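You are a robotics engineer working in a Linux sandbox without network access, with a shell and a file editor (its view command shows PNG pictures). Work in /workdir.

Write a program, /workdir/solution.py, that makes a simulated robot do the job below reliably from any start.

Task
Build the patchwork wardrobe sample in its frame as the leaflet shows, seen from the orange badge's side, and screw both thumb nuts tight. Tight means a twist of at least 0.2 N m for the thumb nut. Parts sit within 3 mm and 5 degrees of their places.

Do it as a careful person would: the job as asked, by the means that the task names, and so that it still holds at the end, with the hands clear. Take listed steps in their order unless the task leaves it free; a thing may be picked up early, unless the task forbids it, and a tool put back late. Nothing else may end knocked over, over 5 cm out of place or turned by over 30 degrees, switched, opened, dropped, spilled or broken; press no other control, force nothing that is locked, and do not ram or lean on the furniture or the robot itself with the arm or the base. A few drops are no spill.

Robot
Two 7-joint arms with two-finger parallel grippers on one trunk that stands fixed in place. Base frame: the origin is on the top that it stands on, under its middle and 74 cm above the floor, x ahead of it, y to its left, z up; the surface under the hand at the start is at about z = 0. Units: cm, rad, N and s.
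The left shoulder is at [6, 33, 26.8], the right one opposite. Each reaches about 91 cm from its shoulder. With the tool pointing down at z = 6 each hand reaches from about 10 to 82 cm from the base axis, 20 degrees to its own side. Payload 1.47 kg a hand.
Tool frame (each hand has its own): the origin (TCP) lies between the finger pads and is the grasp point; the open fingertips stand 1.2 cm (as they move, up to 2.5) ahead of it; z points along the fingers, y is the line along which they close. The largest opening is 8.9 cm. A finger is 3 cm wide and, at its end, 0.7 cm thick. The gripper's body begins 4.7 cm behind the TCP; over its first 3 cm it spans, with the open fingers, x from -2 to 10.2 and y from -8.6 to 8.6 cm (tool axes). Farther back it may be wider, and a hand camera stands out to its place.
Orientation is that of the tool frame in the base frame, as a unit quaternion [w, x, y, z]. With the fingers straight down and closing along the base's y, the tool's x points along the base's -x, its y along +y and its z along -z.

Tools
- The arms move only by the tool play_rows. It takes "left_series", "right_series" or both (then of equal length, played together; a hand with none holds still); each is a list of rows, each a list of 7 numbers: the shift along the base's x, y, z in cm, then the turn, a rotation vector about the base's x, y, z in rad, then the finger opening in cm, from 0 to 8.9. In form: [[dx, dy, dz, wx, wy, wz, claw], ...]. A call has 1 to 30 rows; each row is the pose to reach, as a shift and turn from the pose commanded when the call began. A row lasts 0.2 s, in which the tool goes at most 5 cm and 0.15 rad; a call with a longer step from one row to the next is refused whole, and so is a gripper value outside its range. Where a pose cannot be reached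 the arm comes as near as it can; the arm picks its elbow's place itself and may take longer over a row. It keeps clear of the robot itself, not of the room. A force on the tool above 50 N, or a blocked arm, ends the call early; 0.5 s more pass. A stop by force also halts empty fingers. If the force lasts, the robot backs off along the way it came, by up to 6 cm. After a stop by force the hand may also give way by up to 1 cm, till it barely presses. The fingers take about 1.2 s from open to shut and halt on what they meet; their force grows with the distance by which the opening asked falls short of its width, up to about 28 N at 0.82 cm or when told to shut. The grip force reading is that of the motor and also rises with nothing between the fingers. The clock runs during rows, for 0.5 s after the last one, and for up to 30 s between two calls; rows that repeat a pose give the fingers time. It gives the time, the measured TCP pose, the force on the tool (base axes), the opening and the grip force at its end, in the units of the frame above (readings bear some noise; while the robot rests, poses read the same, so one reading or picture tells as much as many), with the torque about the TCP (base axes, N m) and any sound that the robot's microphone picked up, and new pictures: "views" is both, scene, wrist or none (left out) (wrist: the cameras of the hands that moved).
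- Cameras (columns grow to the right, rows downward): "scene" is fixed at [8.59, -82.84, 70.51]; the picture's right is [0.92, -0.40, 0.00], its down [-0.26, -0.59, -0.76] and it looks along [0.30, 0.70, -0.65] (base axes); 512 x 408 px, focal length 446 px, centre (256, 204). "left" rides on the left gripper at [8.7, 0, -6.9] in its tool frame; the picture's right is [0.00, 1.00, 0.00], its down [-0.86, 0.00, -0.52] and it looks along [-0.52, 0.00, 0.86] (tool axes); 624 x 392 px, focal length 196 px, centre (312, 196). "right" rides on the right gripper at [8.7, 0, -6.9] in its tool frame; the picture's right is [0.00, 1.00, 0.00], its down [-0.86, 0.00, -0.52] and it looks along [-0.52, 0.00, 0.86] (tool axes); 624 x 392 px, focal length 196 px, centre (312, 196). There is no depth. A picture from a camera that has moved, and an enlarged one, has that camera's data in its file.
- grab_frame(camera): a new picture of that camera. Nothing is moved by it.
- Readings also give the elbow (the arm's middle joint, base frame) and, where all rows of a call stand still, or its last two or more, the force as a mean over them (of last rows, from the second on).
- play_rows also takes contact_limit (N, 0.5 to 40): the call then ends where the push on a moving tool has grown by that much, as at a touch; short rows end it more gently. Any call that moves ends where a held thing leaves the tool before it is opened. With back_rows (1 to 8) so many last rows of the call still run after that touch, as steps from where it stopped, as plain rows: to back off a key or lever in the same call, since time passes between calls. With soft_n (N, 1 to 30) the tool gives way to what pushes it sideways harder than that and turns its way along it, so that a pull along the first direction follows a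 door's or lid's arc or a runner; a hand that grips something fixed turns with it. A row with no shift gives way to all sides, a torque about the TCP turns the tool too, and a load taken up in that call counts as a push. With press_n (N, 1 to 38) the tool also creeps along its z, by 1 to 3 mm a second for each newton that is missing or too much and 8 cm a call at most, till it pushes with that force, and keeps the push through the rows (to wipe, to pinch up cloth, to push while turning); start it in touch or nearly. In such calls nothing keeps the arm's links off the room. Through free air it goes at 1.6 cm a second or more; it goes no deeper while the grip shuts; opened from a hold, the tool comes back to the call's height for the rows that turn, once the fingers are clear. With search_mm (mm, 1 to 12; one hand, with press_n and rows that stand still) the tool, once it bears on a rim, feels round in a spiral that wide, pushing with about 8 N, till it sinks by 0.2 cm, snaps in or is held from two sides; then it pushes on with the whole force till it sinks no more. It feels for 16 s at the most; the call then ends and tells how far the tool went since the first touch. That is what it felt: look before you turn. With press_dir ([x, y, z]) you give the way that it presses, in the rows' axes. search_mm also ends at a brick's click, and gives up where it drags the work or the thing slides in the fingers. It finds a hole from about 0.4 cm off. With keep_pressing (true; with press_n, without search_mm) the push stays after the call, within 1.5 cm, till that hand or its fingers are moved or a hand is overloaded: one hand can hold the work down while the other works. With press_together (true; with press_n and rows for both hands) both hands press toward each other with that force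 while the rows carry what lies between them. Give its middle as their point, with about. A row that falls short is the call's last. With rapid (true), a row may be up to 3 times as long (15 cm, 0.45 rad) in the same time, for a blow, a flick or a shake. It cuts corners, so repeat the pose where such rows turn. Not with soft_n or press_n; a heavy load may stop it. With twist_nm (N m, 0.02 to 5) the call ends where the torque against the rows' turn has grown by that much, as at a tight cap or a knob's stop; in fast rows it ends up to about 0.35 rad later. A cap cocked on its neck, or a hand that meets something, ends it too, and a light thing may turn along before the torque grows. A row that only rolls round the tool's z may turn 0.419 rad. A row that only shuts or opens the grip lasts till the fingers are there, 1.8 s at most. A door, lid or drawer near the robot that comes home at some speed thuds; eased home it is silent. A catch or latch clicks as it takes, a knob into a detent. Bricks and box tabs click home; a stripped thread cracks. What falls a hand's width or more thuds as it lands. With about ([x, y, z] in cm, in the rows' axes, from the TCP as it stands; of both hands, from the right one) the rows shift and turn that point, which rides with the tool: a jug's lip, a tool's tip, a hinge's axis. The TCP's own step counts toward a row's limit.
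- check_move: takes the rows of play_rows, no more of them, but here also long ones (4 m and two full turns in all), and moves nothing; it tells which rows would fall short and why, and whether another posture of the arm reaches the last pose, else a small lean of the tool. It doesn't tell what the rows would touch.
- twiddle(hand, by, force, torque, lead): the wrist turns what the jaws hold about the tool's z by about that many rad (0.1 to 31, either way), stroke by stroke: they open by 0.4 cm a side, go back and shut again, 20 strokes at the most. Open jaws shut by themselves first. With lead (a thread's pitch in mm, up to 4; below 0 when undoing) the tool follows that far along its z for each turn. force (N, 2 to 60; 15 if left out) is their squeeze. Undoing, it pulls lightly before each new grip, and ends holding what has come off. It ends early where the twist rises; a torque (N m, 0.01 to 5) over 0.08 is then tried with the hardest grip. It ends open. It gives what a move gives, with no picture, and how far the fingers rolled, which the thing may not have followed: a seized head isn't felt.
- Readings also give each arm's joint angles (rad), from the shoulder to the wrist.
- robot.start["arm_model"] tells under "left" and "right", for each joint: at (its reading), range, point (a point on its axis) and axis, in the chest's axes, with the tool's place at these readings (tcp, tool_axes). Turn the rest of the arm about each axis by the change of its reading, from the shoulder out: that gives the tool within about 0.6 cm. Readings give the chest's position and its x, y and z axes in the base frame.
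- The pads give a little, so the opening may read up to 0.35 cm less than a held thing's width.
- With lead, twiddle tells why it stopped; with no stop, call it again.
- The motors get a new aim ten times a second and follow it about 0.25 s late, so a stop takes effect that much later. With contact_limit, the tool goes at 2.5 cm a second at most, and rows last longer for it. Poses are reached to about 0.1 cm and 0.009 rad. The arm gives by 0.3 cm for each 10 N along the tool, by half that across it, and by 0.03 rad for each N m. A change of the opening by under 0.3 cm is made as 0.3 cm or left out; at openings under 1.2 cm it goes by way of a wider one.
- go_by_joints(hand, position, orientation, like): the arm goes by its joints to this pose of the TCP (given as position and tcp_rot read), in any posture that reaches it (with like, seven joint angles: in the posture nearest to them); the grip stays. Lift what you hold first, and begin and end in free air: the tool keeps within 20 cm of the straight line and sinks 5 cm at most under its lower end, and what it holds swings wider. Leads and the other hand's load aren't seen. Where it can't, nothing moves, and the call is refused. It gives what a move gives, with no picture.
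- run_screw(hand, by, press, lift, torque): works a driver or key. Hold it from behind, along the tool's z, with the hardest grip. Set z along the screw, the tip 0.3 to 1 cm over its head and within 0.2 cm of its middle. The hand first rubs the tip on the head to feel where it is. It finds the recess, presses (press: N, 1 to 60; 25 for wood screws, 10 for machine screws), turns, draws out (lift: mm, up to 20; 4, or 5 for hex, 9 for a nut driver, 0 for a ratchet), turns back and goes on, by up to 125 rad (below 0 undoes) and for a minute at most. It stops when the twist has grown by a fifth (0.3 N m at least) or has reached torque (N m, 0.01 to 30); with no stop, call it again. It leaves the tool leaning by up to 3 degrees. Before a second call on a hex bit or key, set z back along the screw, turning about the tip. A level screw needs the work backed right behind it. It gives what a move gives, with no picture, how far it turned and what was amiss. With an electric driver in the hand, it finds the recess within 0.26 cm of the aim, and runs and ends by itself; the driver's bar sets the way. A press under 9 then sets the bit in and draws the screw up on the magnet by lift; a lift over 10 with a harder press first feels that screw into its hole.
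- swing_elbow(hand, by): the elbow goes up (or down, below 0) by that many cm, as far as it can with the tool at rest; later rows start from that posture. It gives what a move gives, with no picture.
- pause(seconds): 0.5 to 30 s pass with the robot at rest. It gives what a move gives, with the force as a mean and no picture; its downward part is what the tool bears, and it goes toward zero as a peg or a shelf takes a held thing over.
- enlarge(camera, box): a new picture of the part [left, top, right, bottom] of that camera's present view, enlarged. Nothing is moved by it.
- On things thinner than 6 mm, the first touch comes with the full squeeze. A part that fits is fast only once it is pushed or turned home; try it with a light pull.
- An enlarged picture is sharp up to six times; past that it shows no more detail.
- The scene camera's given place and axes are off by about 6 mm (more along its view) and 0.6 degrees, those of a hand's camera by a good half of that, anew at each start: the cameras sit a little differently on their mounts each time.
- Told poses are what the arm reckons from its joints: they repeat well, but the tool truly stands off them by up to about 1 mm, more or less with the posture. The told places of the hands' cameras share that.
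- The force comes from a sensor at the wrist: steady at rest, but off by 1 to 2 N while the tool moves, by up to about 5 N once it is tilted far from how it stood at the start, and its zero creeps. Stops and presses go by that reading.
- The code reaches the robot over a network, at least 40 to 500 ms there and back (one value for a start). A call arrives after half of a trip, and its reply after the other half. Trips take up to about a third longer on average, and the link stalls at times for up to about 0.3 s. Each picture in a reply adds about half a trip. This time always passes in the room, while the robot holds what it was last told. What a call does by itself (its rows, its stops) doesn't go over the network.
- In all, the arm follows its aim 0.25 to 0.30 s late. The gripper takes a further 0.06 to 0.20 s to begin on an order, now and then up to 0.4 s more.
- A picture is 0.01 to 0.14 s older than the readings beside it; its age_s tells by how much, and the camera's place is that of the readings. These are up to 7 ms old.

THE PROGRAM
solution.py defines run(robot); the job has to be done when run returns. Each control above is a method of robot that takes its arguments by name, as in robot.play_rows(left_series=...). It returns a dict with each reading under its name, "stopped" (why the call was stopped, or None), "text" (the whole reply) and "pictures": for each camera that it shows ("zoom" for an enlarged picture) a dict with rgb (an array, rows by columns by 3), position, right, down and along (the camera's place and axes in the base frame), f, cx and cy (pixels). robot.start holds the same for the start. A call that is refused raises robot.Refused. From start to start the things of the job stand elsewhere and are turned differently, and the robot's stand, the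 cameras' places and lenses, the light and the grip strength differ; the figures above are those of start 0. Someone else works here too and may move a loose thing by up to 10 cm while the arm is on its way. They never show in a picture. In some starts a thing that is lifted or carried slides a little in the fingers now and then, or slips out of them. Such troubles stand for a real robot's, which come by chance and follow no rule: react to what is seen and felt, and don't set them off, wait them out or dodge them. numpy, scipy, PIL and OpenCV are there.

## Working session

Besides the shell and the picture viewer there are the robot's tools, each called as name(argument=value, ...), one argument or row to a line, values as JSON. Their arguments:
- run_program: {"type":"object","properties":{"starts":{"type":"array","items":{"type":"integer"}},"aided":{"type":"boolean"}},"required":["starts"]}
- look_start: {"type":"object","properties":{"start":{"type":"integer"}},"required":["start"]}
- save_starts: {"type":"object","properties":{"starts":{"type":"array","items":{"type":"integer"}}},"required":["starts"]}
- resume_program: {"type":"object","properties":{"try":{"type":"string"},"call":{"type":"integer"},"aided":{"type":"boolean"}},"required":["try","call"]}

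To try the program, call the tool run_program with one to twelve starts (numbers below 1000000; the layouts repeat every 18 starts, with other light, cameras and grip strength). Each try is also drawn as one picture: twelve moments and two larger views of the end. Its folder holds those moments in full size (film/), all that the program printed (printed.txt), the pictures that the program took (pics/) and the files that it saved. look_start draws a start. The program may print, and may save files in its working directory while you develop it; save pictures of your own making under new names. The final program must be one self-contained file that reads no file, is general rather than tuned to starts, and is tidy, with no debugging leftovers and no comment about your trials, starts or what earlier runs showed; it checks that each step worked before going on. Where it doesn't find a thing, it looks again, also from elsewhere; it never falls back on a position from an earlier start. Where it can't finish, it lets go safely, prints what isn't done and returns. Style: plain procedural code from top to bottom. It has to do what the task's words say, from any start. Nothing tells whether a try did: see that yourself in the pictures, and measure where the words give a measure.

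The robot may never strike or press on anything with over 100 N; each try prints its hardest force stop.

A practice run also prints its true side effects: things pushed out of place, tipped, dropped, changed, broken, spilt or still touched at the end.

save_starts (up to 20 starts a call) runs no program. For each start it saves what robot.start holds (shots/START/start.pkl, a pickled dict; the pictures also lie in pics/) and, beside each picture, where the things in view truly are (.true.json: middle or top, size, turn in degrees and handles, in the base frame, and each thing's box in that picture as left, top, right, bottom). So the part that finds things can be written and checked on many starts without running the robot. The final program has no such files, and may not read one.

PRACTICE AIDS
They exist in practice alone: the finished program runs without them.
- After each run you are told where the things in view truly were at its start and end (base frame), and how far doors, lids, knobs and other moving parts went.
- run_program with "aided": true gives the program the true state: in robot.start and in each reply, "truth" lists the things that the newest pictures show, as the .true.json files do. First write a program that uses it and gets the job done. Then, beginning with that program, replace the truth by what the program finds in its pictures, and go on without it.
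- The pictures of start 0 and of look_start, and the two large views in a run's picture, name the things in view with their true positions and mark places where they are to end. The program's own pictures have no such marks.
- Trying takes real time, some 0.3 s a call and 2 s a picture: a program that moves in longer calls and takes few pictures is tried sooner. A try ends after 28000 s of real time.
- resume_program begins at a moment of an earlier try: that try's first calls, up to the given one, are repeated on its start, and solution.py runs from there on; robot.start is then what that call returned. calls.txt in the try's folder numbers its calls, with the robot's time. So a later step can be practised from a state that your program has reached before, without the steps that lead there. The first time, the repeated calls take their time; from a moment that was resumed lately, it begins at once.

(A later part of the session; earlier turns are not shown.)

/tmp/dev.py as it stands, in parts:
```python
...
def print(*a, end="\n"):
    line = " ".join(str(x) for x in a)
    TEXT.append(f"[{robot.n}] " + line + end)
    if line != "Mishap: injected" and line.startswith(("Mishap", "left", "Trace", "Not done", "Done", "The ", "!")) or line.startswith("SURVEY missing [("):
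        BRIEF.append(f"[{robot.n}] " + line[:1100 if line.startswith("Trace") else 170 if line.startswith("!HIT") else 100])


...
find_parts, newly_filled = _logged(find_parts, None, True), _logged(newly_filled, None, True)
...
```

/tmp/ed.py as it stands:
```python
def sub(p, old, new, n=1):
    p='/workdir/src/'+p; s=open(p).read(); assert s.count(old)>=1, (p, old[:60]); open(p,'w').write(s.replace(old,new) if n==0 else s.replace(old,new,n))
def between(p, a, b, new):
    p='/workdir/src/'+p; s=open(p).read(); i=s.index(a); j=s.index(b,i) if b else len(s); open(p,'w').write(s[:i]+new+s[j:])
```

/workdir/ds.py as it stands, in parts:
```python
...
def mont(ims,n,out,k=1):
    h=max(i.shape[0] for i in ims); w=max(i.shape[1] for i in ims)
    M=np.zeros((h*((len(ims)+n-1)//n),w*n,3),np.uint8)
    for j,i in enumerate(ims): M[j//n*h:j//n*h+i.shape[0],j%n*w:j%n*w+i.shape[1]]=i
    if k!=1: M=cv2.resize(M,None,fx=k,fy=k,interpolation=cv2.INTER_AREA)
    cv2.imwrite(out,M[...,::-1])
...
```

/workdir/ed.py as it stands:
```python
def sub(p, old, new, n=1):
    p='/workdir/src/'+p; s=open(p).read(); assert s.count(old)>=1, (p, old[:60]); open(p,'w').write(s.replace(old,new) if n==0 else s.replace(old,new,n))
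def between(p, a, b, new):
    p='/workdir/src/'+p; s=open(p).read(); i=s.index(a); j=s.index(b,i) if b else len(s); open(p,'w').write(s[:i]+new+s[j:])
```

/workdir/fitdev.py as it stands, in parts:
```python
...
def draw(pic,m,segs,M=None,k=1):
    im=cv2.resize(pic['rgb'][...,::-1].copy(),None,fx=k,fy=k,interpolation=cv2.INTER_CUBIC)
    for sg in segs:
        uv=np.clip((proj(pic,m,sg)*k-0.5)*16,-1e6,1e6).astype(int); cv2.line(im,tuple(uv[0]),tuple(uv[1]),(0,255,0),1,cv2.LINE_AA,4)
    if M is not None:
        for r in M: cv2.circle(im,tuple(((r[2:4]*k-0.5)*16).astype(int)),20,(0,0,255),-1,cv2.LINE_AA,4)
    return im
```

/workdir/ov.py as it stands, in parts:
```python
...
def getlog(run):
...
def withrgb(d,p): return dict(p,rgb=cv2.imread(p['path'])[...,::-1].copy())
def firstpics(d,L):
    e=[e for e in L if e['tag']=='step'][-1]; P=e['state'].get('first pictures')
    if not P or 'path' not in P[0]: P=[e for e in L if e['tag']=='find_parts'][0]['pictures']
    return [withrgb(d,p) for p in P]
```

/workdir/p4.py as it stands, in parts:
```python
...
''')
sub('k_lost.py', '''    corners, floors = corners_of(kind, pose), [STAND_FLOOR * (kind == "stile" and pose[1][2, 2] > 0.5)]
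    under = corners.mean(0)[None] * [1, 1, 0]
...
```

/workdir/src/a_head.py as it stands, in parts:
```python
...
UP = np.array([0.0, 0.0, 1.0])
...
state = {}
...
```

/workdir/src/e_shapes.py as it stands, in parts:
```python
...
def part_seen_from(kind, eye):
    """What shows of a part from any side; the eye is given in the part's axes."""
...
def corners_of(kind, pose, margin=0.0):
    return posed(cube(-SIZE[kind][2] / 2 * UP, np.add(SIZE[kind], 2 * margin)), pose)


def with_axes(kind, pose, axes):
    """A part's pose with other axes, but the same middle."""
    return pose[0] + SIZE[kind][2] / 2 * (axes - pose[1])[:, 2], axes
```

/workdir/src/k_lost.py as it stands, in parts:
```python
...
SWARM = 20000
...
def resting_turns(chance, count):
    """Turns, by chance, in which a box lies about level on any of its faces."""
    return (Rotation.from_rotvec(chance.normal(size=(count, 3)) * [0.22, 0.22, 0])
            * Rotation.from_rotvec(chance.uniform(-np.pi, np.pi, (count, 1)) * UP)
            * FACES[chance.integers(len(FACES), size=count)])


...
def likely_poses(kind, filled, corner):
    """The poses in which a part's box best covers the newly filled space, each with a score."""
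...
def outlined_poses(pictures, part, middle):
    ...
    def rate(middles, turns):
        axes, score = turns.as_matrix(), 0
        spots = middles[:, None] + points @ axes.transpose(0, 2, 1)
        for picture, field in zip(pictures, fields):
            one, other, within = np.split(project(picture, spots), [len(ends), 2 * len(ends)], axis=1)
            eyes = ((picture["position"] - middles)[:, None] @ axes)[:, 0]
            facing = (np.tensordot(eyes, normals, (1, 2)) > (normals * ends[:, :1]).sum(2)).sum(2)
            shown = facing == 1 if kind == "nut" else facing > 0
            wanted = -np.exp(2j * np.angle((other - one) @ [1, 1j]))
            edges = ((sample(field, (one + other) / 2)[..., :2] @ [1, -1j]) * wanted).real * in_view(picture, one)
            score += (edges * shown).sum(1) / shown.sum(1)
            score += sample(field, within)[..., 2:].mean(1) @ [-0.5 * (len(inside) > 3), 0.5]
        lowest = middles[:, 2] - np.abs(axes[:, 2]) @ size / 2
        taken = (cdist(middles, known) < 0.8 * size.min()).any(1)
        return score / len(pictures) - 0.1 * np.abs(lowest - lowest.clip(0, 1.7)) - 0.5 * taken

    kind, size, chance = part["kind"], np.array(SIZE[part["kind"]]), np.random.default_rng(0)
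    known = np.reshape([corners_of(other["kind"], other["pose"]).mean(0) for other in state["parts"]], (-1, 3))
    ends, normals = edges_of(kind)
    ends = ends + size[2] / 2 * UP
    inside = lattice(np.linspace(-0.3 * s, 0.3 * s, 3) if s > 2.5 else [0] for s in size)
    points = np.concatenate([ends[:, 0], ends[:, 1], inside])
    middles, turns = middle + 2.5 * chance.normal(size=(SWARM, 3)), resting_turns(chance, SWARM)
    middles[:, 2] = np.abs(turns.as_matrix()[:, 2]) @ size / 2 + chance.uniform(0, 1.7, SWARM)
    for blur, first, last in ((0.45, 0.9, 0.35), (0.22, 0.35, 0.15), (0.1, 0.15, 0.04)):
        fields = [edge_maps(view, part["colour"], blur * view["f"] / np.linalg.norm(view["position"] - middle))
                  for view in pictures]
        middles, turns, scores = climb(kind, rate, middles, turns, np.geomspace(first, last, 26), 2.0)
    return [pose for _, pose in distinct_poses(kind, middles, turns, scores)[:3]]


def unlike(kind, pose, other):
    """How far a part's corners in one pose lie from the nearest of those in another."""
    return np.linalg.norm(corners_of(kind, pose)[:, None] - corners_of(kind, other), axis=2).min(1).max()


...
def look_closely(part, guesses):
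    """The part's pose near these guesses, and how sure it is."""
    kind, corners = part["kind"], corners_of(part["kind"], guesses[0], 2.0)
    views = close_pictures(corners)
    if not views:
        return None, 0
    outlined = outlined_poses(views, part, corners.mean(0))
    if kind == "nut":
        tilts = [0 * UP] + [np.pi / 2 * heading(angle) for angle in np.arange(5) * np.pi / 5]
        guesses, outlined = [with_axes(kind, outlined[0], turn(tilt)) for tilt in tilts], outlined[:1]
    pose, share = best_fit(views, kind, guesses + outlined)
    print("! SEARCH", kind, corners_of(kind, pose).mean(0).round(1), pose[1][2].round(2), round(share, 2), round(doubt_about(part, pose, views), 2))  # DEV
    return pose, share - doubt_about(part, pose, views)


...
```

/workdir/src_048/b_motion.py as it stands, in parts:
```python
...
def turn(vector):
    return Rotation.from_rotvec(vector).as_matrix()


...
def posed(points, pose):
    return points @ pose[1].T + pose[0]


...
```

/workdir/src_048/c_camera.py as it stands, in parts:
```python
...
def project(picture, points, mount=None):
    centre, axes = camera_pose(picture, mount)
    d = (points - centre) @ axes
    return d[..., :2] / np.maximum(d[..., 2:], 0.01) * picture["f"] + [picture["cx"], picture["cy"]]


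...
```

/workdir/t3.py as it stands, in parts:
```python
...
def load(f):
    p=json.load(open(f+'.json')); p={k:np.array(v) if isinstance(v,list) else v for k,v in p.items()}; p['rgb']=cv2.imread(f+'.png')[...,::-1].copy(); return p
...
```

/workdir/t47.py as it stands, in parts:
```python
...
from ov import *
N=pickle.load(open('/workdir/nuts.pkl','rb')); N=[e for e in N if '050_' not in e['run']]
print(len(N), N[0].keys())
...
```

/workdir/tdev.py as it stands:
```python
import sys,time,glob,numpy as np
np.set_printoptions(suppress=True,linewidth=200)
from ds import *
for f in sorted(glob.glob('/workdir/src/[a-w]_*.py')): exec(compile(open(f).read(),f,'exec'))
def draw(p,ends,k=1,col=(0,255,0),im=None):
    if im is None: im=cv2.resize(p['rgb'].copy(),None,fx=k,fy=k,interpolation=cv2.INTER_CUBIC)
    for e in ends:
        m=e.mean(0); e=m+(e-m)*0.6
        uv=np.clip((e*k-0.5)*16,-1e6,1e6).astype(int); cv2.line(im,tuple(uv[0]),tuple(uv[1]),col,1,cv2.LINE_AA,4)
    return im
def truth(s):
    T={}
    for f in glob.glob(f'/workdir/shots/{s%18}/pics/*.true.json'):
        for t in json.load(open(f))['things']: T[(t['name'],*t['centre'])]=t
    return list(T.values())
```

View /tmp/a.png

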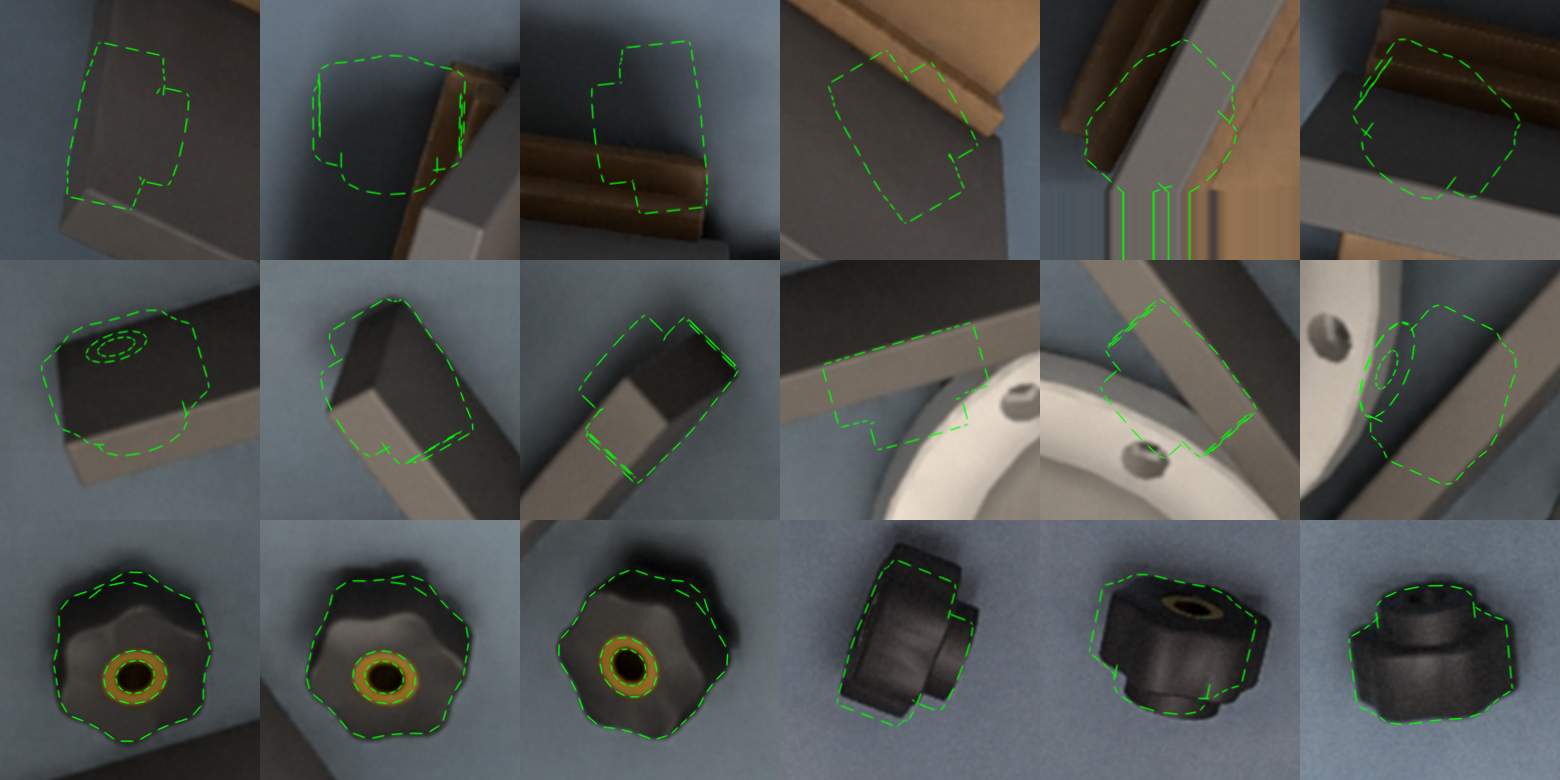

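```bash
cd /workdir; cat > t48.py <<'E'
# t48.py RUN CALL : coarse search map
from ov import *
d,L=getlog(sys.argv[1]); E=[e for e in L if e['tag']=='newly_filled']; print([e['call'] for e in E])
ims=[]
for c in sys.argv[2:]:
    e=min(E,key=lambda e:abs(e['call']-int(c))); state.update(e['state']); state['first pictures']=firstpics(d,L)
    P=[withrgb(d,p) for p in e['pictures']]; _,part,corner,counts=e['args']
    filled=newly_filled(P,part,corner,counts)
    G=likely_poses(part['kind'],filled,corner); seen=[]
    for s,p in G:
        m=corners_of(part['kind'],p).mean(0)
        if all(np.linalg.norm(m-o)>2 for o in seen): seen.append(m); print(round(s,2),m.round(1),end='; ')
    print()
    im=np.uint8(255*filled[:,:,1:6].mean(2).clip(0,1))[::-1,::-1]; ims.append(cv2.cvtColor(cv2.resize(im,(520,520),interpolation=cv2.INTER_NEAREST),cv2.COLOR_GRAY2RGB)); print(corner)
mont(ims,3,'/tmp/a.png',1)
E
python3 t48.py 050_start204 350 540; cp /tmp/a.png /tmp/b.png; python3 t48.py 050_start207 180 500
```

```text
[173, 259, 350, 400, 540, 552, 710, 744, 882, 943, 1085, 1097, 1280, 1331, 1469, 1520, 1649, 1661]
0.64 [48.5 19.   1.1]; 0.62 [51.2 23.8  1.3]; 0.6 [50.5 26.3  1.2]; 0.4 [47.4 28.7  1.6]; 0.37 [48.  26.5  1.7]; 0.18 [53.7 11.8 22.2]; 0.13 [45.5 22.5  0.7]; 0.02 [52.5 11.5 19. ]; 0.01 [46.5 17.7  3.5]; 0.01 [56.4 40.4 21.7]; -0.0 [43.5 16.9 21.6]; 
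[19.71631642 -2.59114492  0.        ]
0.64 [48.6 18.5  1.2]; 0.21 [53.8 11.9 22.1]; 0.12 [53.  12.  19.8]; 0.01 [ 17.3 -31.    3.7]; -0.03 [ 17.  -19.   19.2]; -0.03 [ 16.9 -17.   21.6]; -0.04 [ 25.2 -26.1  20.4]; -0.05 [ 24.2 -26.8  18.8]; 
[ 14.37933056 -31.95609283   0.        ]
[174, 229, 499, 565, 841, 892]
0.66 [10.9 22.3  1.4]; 0.33 [10.4 40.6  1.6]; 0.32 [11.7 37.9  2.2]; 0.3 [12.6 38.8  3.9]; 0.25 [11.4 35.7  1.4]; 0.2 [-6.1 39.3  1.9]; 0.2 [-3.3 27.2  1.6]; 0.17 [-6.2 37.3  1.5]; 
[-11.997225    -9.87591413   0.        ]
0.67 [11.  22.5  1.5]; 0.32 [ 7.  38.3  1.6]; 0.31 [10.9 36.1  1.9]; 0.28 [10.3 31.1  1.2]; 0.27 [ 8.3 30.3  1.8]; 0.26 [ 6.  29.7  1.8]; 0.21 [12.1 32.1  2. ]; 0.21 [12.2 35.7  3.6]; 0.18 [12.2 38.5  3.8]; 
[-9.84314575 -9.30040321  0.        ]
```

View /tmp/b.png

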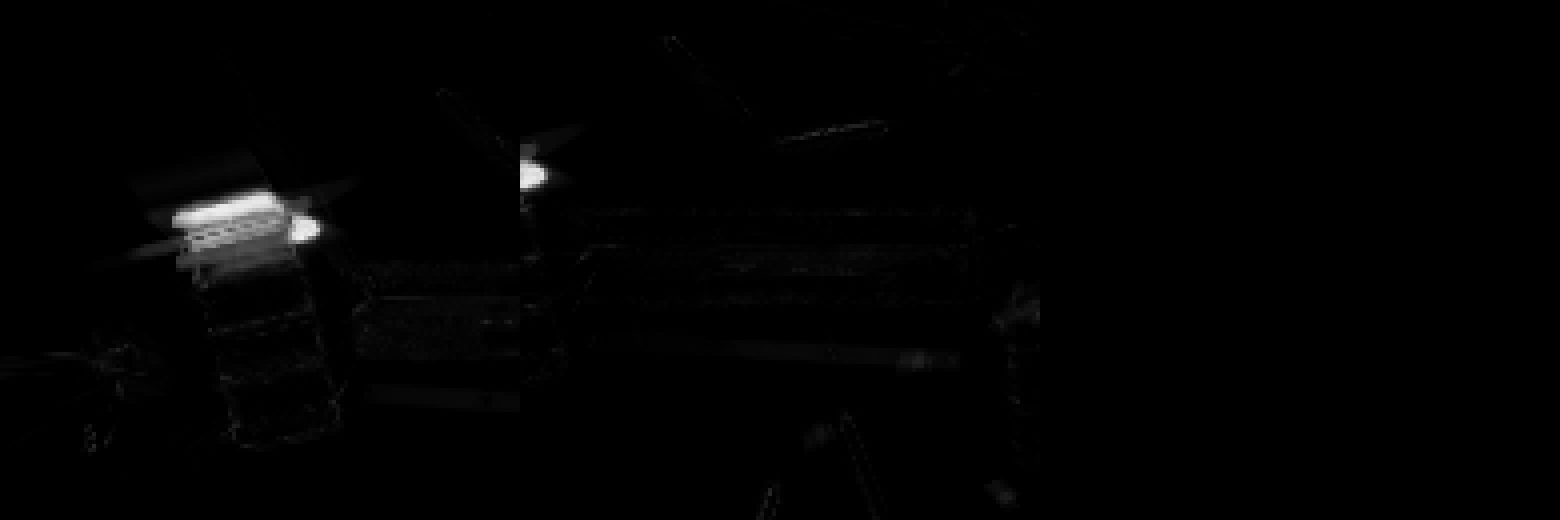

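View /tmp/a.png

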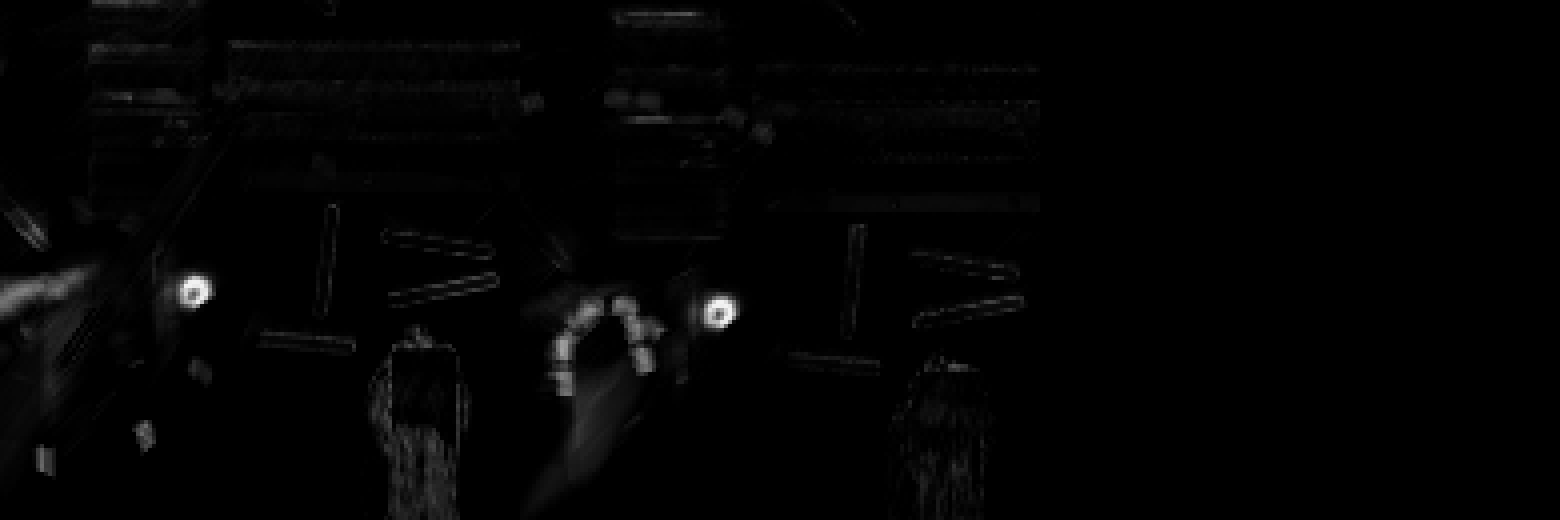

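```bash
cd /workdir; python3 - <<'E'
from ed import *
sub('k_lost.py','''    middles, turns = middle + 2.5 * chance.normal(size=(SWARM, 3)), resting_turns(chance, SWARM)
''','''    middles, turns = middle + min(size.max() / 3, 2.5) * chance.normal(size=(SWARM, 3)), resting_turns(chance, SWARM)
''')
sub('k_lost.py','''        guesses, outlined = [with_axes(kind, outlined[0], turn(tilt)) for tilt in tilts], outlined[:1]
''','''        places = outlined[:1] + guesses[:1] * bool(unlike(kind, guesses[0], outlined[0]) > 2.0)
        guesses, outlined = [with_axes(kind, place, turn(tilt)) for place in places for tilt in tilts], outlined[:1]
''')
E
cat > t43.py <<'E'
# t43.py idx... : nut swarm + fit on logged nut searches
from ov import *
N=pickle.load(open('/workdir/nuts.pkl','rb'))
if len(sys.argv)<2:
    for i,e in enumerate(N): print(i,e['run'][-3:],e['line'].replace('! SEARCH nut ',''),end=' | ' if i%2==0 else '\n')
ims=[]
TRUE={107:[48.5,19,1.1],110:[48.6,18.5,1.2],115:[10.9,22.3,1.4],120:[11,22.5,1.5],122:[11,22.5,1.5]}
for i in map(int,sys.argv[1:]):
    e=N[i]; state.update(e['state']); state.setdefault('racks',[]); P=[withrgb(None,p) for p in e['pictures']]; t=time.time()
    G=e['guesses']
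    if i in TRUE: G=[(np.array(TRUE[i])+0.825*UP,np.eye(3))]
    close_pictures=lambda c:P
    _print=print; print=lambda *a:None
    pose,share=look_closely(dict(kind='nut',colour='black'),G); print=_print
    print(i,e['line'][-48:],'->',corners_of('nut',pose).mean(0).round(1),pose[1][:,2].round(2),round(share,2),round(time.time()-t))
    for p in P[:3]:
        c=project(p,corners_of('nut',pose).mean(0)); r=2.2*p['f']/np.linalg.norm(p['position']-pose[0]); k=130/r
        im=draw(p,project(p,posed(part_seen_from('nut',(p['position']-pose[0])@pose[1]),pose)),k)
        ims.append(cv2.getRectSubPix(im,(260,260),tuple(map(float,c*k))))
if ims: mont(ims,6,'/tmp/a.png',1)
E
python3 t43.py 107 110 115 120 105 127
```

```text
Traceback (most recent call last):
  File "/workdir/src/b_motion.py", line 232, in can_follow
    text = robot.check_move(**{hand + "_series": as_rows(hand, spaced)})["text"]
           ^^^^^^^^^^^^^^^^
AttributeError: 'NoneType' object has no attribute 'check_move'

During handling of the above exception, another exception occurred:

Traceback (most recent call last):
  File "/workdir/t43.py", line 14, in <module>
    pose,share=look_closely(dict(kind='nut',colour='black'),G); print=_print
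               ~~~~~~~~~~~~^^^^^^^^^^^^^^^^^^^^^^^^^^^^^^^^^^^
  File "/workdir/src/k_lost.py", line 312, in look_closely
    views = close_pictures(corners)
  File "/workdir/src/k_lost.py", line 253, in close_pictures
    and can_follow(hand, route(hand, state["aim"][hand], pose, 33.0))):
        ~~~~~~~~~~^^^^^^^^^^^^^^^^^^^^^^^^^^^^^^^^^^^^^^^^^^^^^^^^^^^
  File "/workdir/src/b_motion.py", line 233, in can_follow
    except robot.Refused as refusal:
           ^^^^^^^^^^^^^
AttributeError: 'NoneType' object has no attribute 'Refused'
```

View /tmp/a.png

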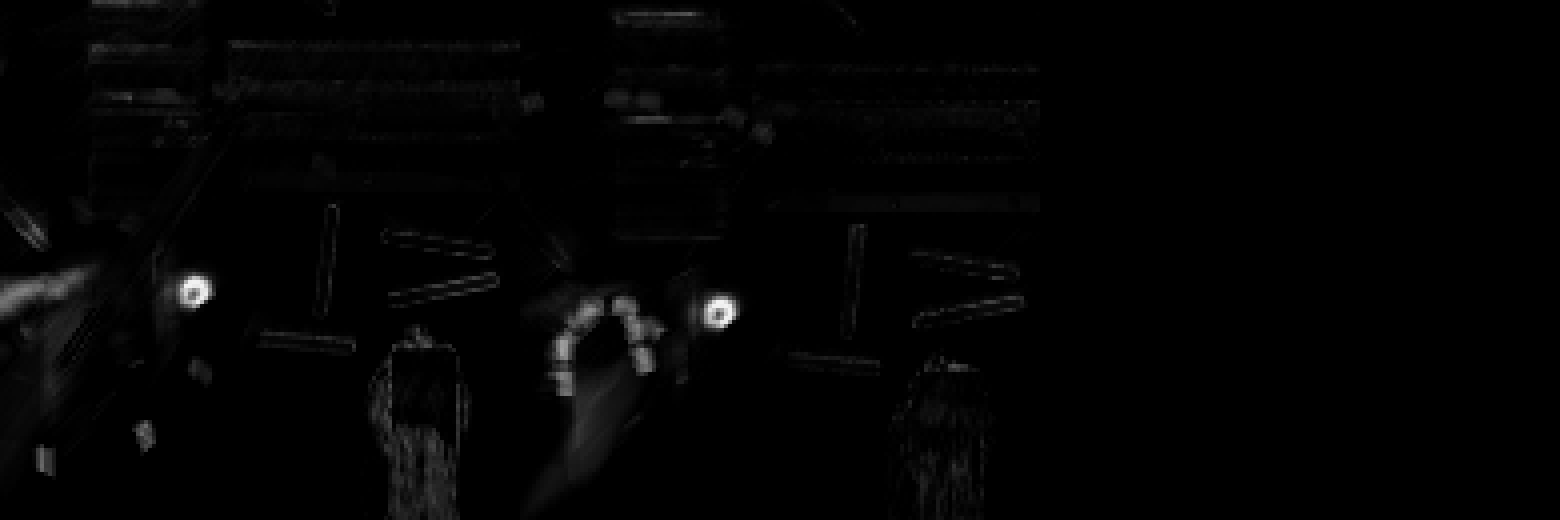

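```bash
cd /workdir; sed -i 's/^    close_pictures=lambda c:P/    import tdev; tdev.close_pictures=lambda c:P; tdev.print=lambda *a:None/; /_print=print; print=lambda/d; s/; print=_print$//' t43.py; python3 t43.py 107 110 115 120 105 127
```

```text
107 ARCH nut [50.8 24.4  1.3] [-0. -1. -0.] 0.19 0.0 -> [48.6 18.7  1.3] [-0.93 -0.38 -0.  ] 0.7 48
110 ARCH nut [51.1 22.8  0.8] [-0.  0.  1.] 0.22 0.0 -> [48.6 18.7  1.3] [-0.93 -0.38 -0.  ] 0.68 48
115 ut [10.4 26.4  2.3] [-0.25 -0.73 -0.64] 0.32 0.1 -> [10.6 22.4  0.8] [-0. -0.  1.] 0.87 21
120 nut [11.  26.4  2.4] [ 0.66 -0.44 -0.61] 0.3 0.1 -> [10.7 22.5  0.8] [-0.  0.  1.] 0.8 34
105 ut [23.  -7.5  1.4] [-0.8  -0.59 -0.03] 0.68 0.0 -> [23.  -7.5  1.4] [ 0.32  0.95 -0.01] 0.75 22
127 ut [27.5 54.5  1.8] [-0.15  0.71  0.69] 0.75 0.0 -> [27.5 54.5  1.8] [0.48 0.54 0.69] 0.77 38
```

View /tmp/a.png

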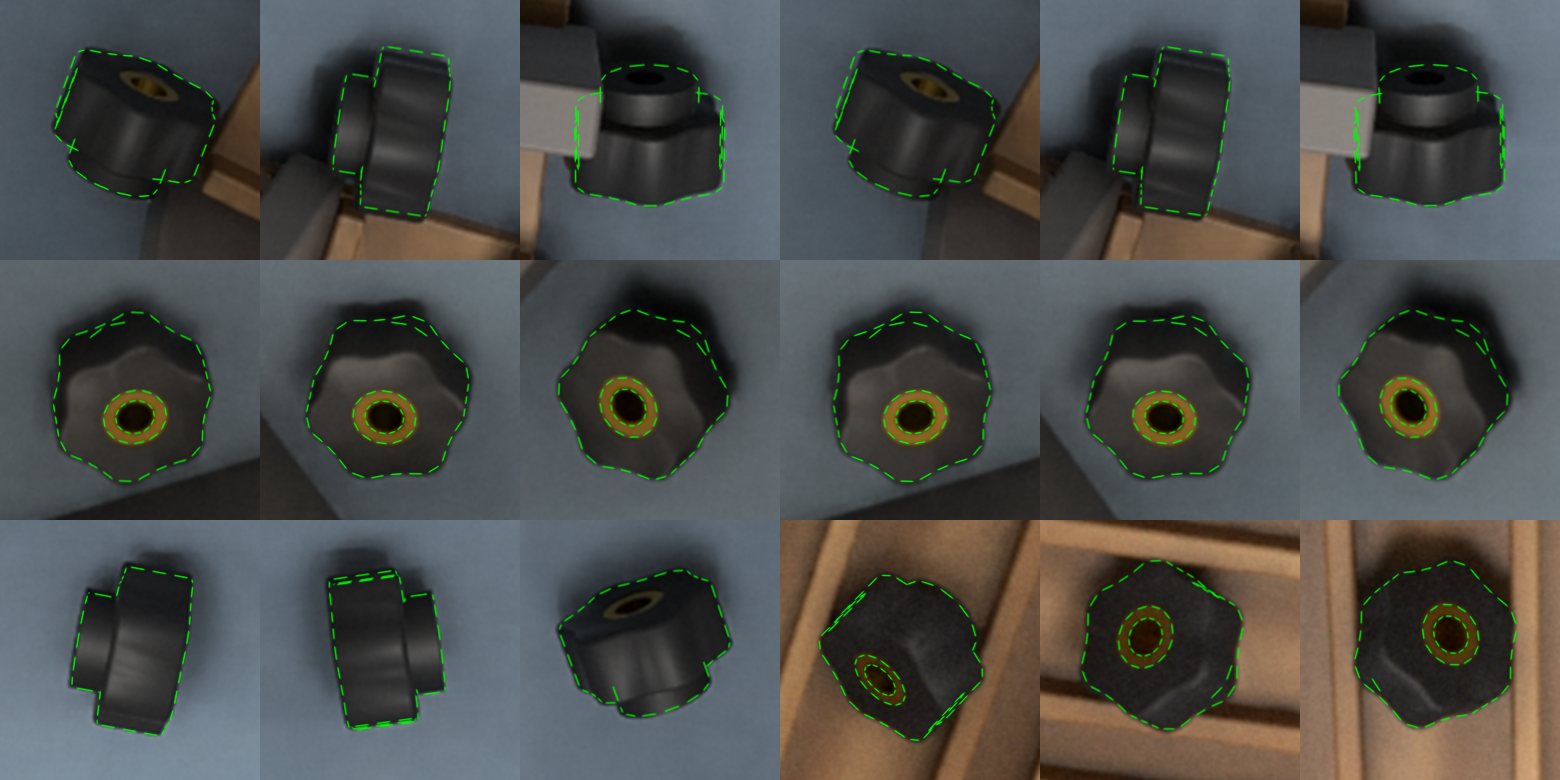

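```bash
cd /workdir; awk -F'[][]' '$2>=297 && $2<=434' runs/050_start207/dev.txt | cut -c1-220 | awk 'NR<8 || NR%12==0' | head -24; cat src/g_plan.py
```

```text
[297]   like 1.0 0
[297] ! SEARCH nut [4.5 2.8 3.7] [-0.71 -0.69  0.13] 0.24 0.0
[297]   like 1.0 0
[297] The nut was not found again.
[297] Mishap: no part for the next step is at hand
[302] ELBOW left 6 [0.019, -0.735, -1.059, 1.761, -0.639, 1.751, 0.562] [303] 1 [-0.56, -0.314, -0.855, 1.798, -0.237, 1.552, 0.211] None [ 0.06 -0.04  0.  ]
[304] ELBOW right 5 [-0.56, -0.871, -0.649, 2.091, -0.489, 1.777, 0.592] [305] 1 [-1.178, -0.635, -0.354, 2.122, -0.204, 1.623, 0.239] None [-0.04 -0.03  0.01]
[364] CANNOT right [11. 22.  3.] (row 25: the arm would meet the other arm; short by 3.0 cm and 0.0 rad
[376] CANNOT right [13. 15.  5.] (row 24: the arm would meet the other arm; short by 3.9 cm and 0.052 r
[388] CANNOT right [13. 17.  4.] (row 24: the arm would meet the other arm; short by 6.6 cm and 0.087 r
[400] CANNOT right [14. 14.  4.] (row 24: the arm would meet the other arm; short by 6.6 cm and 0.122 r
[412] CANNOT right [17. 17.  4.] (row 23: the arm would meet the other arm; short by 0.9 cm and 0.017 r
[424] CANNOT right [14. 15.  4.] (row 24: the arm would meet the other arm; short by 5.7 cm and 0.052 r
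# ---------------------------------------------------------------- planning

FINGERTIP = 2.49    # ahead of the TCP, with the fingers nearly shut
HOVER = 9.0
GRIP_DEPTH = {"stile": 3.6, "strip": 0.95, "rail": 1.08, "nut": 1.15, **dict.fromkeys(PANELS, 1.2)}


def fingertip(gap):
    """How far the fingertips stand ahead of the TCP; they swing back as they open."""
    return np.sqrt(5.5 ** 2 - (max(gap, 1.0) / 2 - 0.9) ** 2) - 3.0


def grip_on(kind, offset=None, lean=0.0, twist=0.0, face=np.eye(3), shallow=0.0):
    """How to take a part over one of its faces, with the tool's pose in the part's axes as it comes and once it holds.

    Bars are taken off their middle, so that the camera clears the stiles. The closing jaws undo a twist.
    """
    offset = 1.2 * (kind in BARS) if offset is None else offset
    _, width, height = np.abs(SIZE[kind] @ face)
    top = height / 2 * face[:, 2] - SIZE[kind][2] / 2 * UP, face
    depth = min(GRIP_DEPTH[kind], height - 0.2 - 1.5 * abs(np.sin(lean))) - shallow
    tip, axes = np.array([offset, 0, -depth]), turn([0, lean, 0]) @ pointing_down(0)
    return dict(width=width, opening=width + (2.2 if kind == "stile" else 1.4) + 3.3 * abs(twist) - 1.5 * shallow,
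                coming=compose(top, backed((tip, turn(twist * UP) @ axes), fingertip(width))),
                holding=compose(top, backed((tip, axes), fingertip(width))), by_top=face[2, 2] > 0.9,
                depth=GRIP_DEPTH[kind], cost=2 * abs(lean) + 4 * abs(twist) + 0.1 * abs(offset) + 8 * shallow)


def in_frame(hand, point, angle=0.0):
    """A pose given in the frame's own axes, as this hand reckons it."""
    middle, yaw = state["frame"][hand]
    return placed(np.array(point, float), middle, yaw), turn((yaw + angle) * UP)


def frame_box(half_depth, half_length, height=STUD_TOP, y=0.0):
    return in_frame("right", [0, y, height])[0], state["frame"]["right"][1], half_depth, half_length


def box_round(kind, pose):
    """The upright box round a part: (middle of its top, angle, half length, half width)."""
    spans = pose[1][:2] * SIZE[kind]
    angle = np.arctan2(*spans[::-1, np.linalg.norm(spans, axis=0).argmax()])
    corners = placed(corners_of(kind, pose), 0, -angle)
    low, high = corners.min(0), corners.max(0)
    top = placed(np.r_[(low + high)[:2] / 2, high[2] + (kind == "stile")], 0, angle)
    return top, angle, *(high - low)[:2] / 2


def filled_up_to(bay):
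    return SILL + sum(SIZE[kind][2] for kind, _, where in state["done"] if kind in BARS and where == bay)


def obstacles(*without):
    """Upright boxes for all that stands on the table, but for these parts."""
    stiles = [side for kind, _, side in state["done"] if kind == "stile"]
    closed = ("rail", "metal", 0) in state["done"]
    boxes = [frame_box(4.5, 20.0, PLATE_TOP), frame_box(1.2, 19.0, POST_TOP + SIZE["rail"][2] if closed else SILL)]
    boxes += [frame_box(0.5, 5.5, filled_up_to(bay), bay * BAY_PITCH) for bay in (-1, 0, 1)]
    boxes += [frame_box(1.0, 1.0, STUD_TOP + 0.5, y * BAY_PITCH / 2) for y in (-3, 3, *stiles)]
    boxes += [(SHOULDER[hand] + 3 * UP, angle, 4.5, 2.6) for hand in HANDS for angle in np.arange(3) * np.pi / 3]
    boxes += [(11 * UP, 0.0, 4.5, 4.5), (60 * UP, 0.0, 2.5, 2.5), *state["easel"], *state["racks"]]
    boxes += [(np.array([state["far edge"] + 11.5, 0, 90]), 0.0, 10.0, 150.0)]
    boxes += [(np.r_[position[:2], 3.5], 0.0, 3.0, 3.0) for position, _ in state["empty stands"]]
    parts = [part for part in state["parts"] if all(part is not other for other in without)]
    return boxes + [box_round(part["kind"], part["pose"]) for part in parts]


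def clearance(points, boxes):
    """The least distance from points to upright boxes."""
    least = np.inf
    for top, angle, *half in boxes:
        local = (points[points[:, 2] < top[2] + 4] - top) @ turn(angle * UP)
        beyond = np.c_[np.abs(local[:, :2]) - half, local[:, 2]]
        distance = np.linalg.norm(np.maximum(beyond, 0), axis=1) + np.minimum(beyond.max(1), 0)
        least = distance.min(initial=least)
    return least


def hand_shape(opening):
    """Points on the fingers, the gripper, the camera and the wrist, in the tool's axes."""
    rises, tip = np.arange(0, 7.3, 1.2), fingertip(opening - 1.4)
    widths = opening / 2 + np.minimum(0.7 + 0.45 * rises, 4.15)
    layers = [oblong(-1.5, 1.5, -width, width, tip - rise, 1.6) for rise, width in zip(rises, widths)]
    layers += [oblong(-x, x, -5.2, 5.2, z, 1.8) for x, z in ((2, -4.7), (2.5, -7), (3.75, -9.5), (3.75, -12))]
    layers += [oblong(2, 10.4, -2.2, 2.2, z, 1.8) for z in (-4.7, -7, -9)]
    layers += [ring(0, 0, z, 4.4) for z in np.arange(-14.5, -30, -2.5)]
    return np.concatenate(layers)[:, 0]


def part_shape(kind):
    """Points on a part's sides, in its own axes."""
    length, width, height = SIZE[kind]
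    levels = np.linspace(-height, 0, int(height / 2) + 2)
    return np.concatenate([oblong(-length / 2, length / 2, -width / 2, width / 2, z, 1.5)[:, 0] for z in levels])


def arm_underside(hand, pose):
    """Points along the underside of the forearm and the wrist, with the elbow up."""
    elbow, wrist = elbow_when_up(hand, pose), wrist_centre(hand, *pose)
    line = strokes([(elbow + wrist) / 2, wrist, backed(pose, 24.7)[0]], 2.0)[:, 0]
    shell = np.concatenate([lattice([(-2, 2), (-2, 2), [-4.8]]), ring(0, 0, -2, 5.8)[:, 0]])
    return (line[:, None] + shell).reshape(-1, 3)


def room_along(hand, poses, shape, boxes):
    """How near the arm, with this shape at its end, comes to the boxes on its way through the poses."""
    points = [np.concatenate([posed(shape, pose), arm_underside(hand, pose)]) for pose in poses]
    return clearance(np.concatenate(points), boxes)


def cost_to_reach(hand, pose, opening, boxes):
    """A price for bringing the open hand to a pose on the table; infinite where it cannot be done."""
    if pose[1][2, 2] > -0.5 or not (in_reach(hand, *pose) and in_reach(hand, *backed(pose, HOVER))):
        return np.inf
    hover, shape = backed(pose, HOVER), hand_shape(opening)
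    room = room_along(hand, [pose], shape, boxes) if posed(shape, pose)[:, 2].min() > 0.05 else 0
    if room > 0.15:
        way = straight([pose, hover], 3.0) + swing(hand, way_up(hand, hover, 33.0))[::2]
        room = min(room, room_along(hand, way, shape, boxes))
    return 1 / min(room, 3.0) + strain(hand, pose) if room > 0.15 else np.inf


def strain(hand, pose):
    """A price for working very near or very far."""
    return ((np.linalg.norm(wrist_centre(hand, *pose) - SHOULDER[hand]) - 39) / 25) ** 4


def pose_of(part, turned):
    return part["pose"][0], part["pose"][1] @ turn(turned * UP)


def pick_pose(way):
    return compose(pose_of(way["part"], way["turned"]), way["coming"])


def cost_of_failures(hand, pose):
    """A price for trying again what went wrong before."""
    same = [np.linalg.norm(pose[0] - position) < 1.5 and np.linalg.norm(pose[1] - axes) < 0.3
            for failed, (position, axes) in state["failed"] if failed == hand]
    return 0.3 * bool(same) + (0, 4, np.inf)[min(sum(same), 2)]


def ways_to_take(part, grips):
    """All ways in which a part can be picked up, the best first; none if it lies low and has defeated two grips."""
    if part.get("failed grips", 0) > 1 and (part["rest"] == "fallen" or part["kind"] == "nut"):
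        return []
    boxes, ways = obstacles(part), []
    for hand in HANDS:
        for turned in np.arange(0, 6.2, np.pi / 4 if part["kind"] == "nut" else np.pi):
            for grip in grips:
                way = dict(grip, hand=hand, part=part, turned=turned)
                pick = pick_pose(way)
                way["cost"] += cost_to_reach(hand, pick, grip["opening"], boxes) + cost_of_failures(hand, pick)
                ways.append(way)
    return sorted((way for way in ways if way["cost"] < np.inf), key=lambda way: way["cost"])


def seats(hand, step):
    """The poses that a step's part may take in the frame; in a side bay, the camera keeps away from the post."""
    kind, _, bay = step
    if kind == "stile":
        return [in_frame(hand, [0, bay * BAY_PITCH / 2, STILE_TOP], angle) for angle in (0, np.pi)]
    if kind == "rail":
        return [in_frame(hand, [0, 0, POST_TOP + SIZE[kind][2]], side * np.pi / 2) for side in (-1, 1)]
    if kind == "nut":
        top = [0, 1.5 * BAY_PITCH * bay, STUD_TOP + 0.85]
        return [in_frame(hand, top, polar(hand, in_frame(hand, top)[0])[1])]
    top = [0, bay * BAY_PITCH, filled_up_to(bay) + SIZE[kind][2]]
    return [in_frame(hand, top, side * np.pi / 2) for side in (-1, 1) if side != bay]


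def before_seat(way, seat):
    """The tool's poses on the last of the way to a seat: well clear of the frame, then just beside it."""
    hand, kind = way["hand"], way["part"]["kind"]
    height = STILE_TOP + 7 if kind == "stile" else STUD_TOP + SIZE[kind][2] + (3.0 if kind == "nut" else 2.0)
    position, axes = compose((np.r_[seat[0][:2], height], seat[1]), way["holding"])
    front = -heading(state["frame"][hand][1])
    axes = turn(-0.3 * np.sign(wrist_roll(hand, position, axes)) * (kind == "stile") * UP) @ axes
    turned = turn(-0.3 * np.sign(wrist_roll(hand, position, axes)) * (kind != "rail") * UP) @ axes
    for distance in (10.0, 6.5, -5.0):
        clear = position + distance * front, turned
        if in_reach(hand, *clear) and strain(hand, clear) < 0.6:
            break
    return [clear, (position + 3.0 * front, axes)]


def carrying_height(way):
    """How high the tool goes so that the part clears the easel."""
    corners = corners_of(way["part"]["kind"], inverse(way["holding"]))
    return EASEL_TOP + 1.5 + corners[:, 2].max()


def way_to_seat(way, seat):
    poses = before_seat(way, seat)
    return route(way["hand"], backed(pick_pose(way), HOVER), poses[0], carrying_height(way)) + poses[1:]


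def cost_to_carry(way, seat):
    """A price for carrying a part, taken in this way, to a seat."""
    hand, part, poses = way["hand"], way["part"], way_to_seat(way, seat)
    ends = before_seat(way, seat) + [compose(seat, way["holding"])]
    if not all(in_reach(hand, *pose) for pose in ends):
        return np.inf
    room = room_along(hand, poses, posed(part_shape(part["kind"]), inverse(way["holding"])), obstacles(part))
    twist = abs(wrist_roll(hand, *poses[0]) - wrist_roll(hand, *poses[-1]))
    return 0.5 / min(room, 1.5) + 0.03 * twist + strain(hand, poses[-1]) if room > 0.3 else np.inf


def twists_for(part):
    """How far the jaws may come askew: a bar on the open table turns with them."""
    return (0, 0.3, -0.3) if part["rest"] == "table" and part["kind"] in BARS else (0,)


def direct_plans(step, part):
    """All ways to take a part straight to its seat."""
    plans = [dict(way, cost=way["cost"] + cost_to_carry(way, seat), step=step, seat=seat, then=set_in)
             for way in ways_to_take(part, [grip_on(step[0], twist=twist) for twist in twists_for(part)])
             for seat in seats(way["hand"], step)]
    return [plan for plan in plans if plan["cost"] < np.inf]


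def free_poses(part, axes):
    """Poses with these axes, turned to any side, in which a part rests on open table; the handiest first."""
    boxes, shape = obstacles(part), part_shape(part["kind"]) @ axes.T
    middle = np.r_[shape.mean(0)[:2], shape[:, 2].min()]
    for spot in sorted(state["free spots"], key=lambda spot: max(abs(polar(hand, spot)[0] - 42) for hand in HANDS)):
        for angle in np.arange(4) * np.pi / 4:
            points = placed(shape - middle, spot, angle)
            if open_table(points).min() > 1.5 and clearance(points, boxes) > 3.5:
                yield placed(-middle, spot, angle), turn(angle * UP) @ axes


def handy_poses(part, step):
    """Free poses from which an upright part can go straight to its seat."""
    return (pose for pose in free_poses(part, np.eye(3))
            if any(plan["cost"] < 2 for plan in direct_plans(step, dict(part, pose=pose, rest="table"))))


def places_to_put(way, poses):
    """Those of the poses, or the same turned half round, in which a part taken in this way can be set down."""
    hand, boxes, shape = way["hand"], obstacles(way["part"]), posed(hand_shape(way["opening"]), way["holding"])
    for position, axes in poses:
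        middle = corners_of(way["part"]["kind"], (position, axes)).mean(0) * [1, 1, 0]
        for pose in ((position, axes), (placed(position - middle, middle, np.pi), turn(np.pi * UP) @ axes)):
            pose = shifted(pose, max(0.1 - posed(shape, pose)[:, 2].min(), 0) * UP)
            tool = compose(pose, way["holding"])
            if cost_of_failures(hand, tool) < 4 and cost_to_reach(hand, tool, way["opening"], boxes) < 1.5:
                yield pose


def can_take(way, *further):
    """Parks the other hand and asks the robot whether this one gets to a part and on through further poses."""
    hand, pick = way["hand"], pick_pose(way)
    park(OTHER[hand])
    there = route(hand, state["aim"][hand], backed(pick, HOVER), 33.0)
    return can_follow(hand, there + [pick]) and (not further or can_follow(hand, there + list(further)))


def parts_for(step):
    return [part for part in state["parts"] if (part["kind"], part["colour"]) == step[:2]]


def plan_direct(steps):
    """The best plan for any of these steps, or None."""
    plans = [plan for step in steps for part in parts_for(step) for plan in direct_plans(step, part)]
    for plan in sorted(plans, key=lambda plan: plan["cost"]):
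        if can_take(plan, *way_to_seat(plan, plan["seat"])):
            return plan
    return None


def plan_detour(step, part):
    """A plan to move an upright part that cannot go straight to its seat to a handier spot, or None."""
    if step[0] == "stile" or part["pose"][1][2, 2] < 0.8:
        return None
    grips = [grip_on(step[0], offset, lean, twist) for offset in ((1.2, -3.5, 3.5) if step[0] in BARS else (0,))
             for lean in (0, 0.35, -0.35, 0.6, -0.6, 0.85, -0.85) for twist in twists_for(part)]
    ways = ways_to_take(part, grips)
    poses = list(islice(handy_poses(part, step), 20)) if ways else []
    for way in ways:
        if any(places_to_put(way, poses)) and can_take(way):
            return dict(way, step=step, then=put_down)
    return None
```

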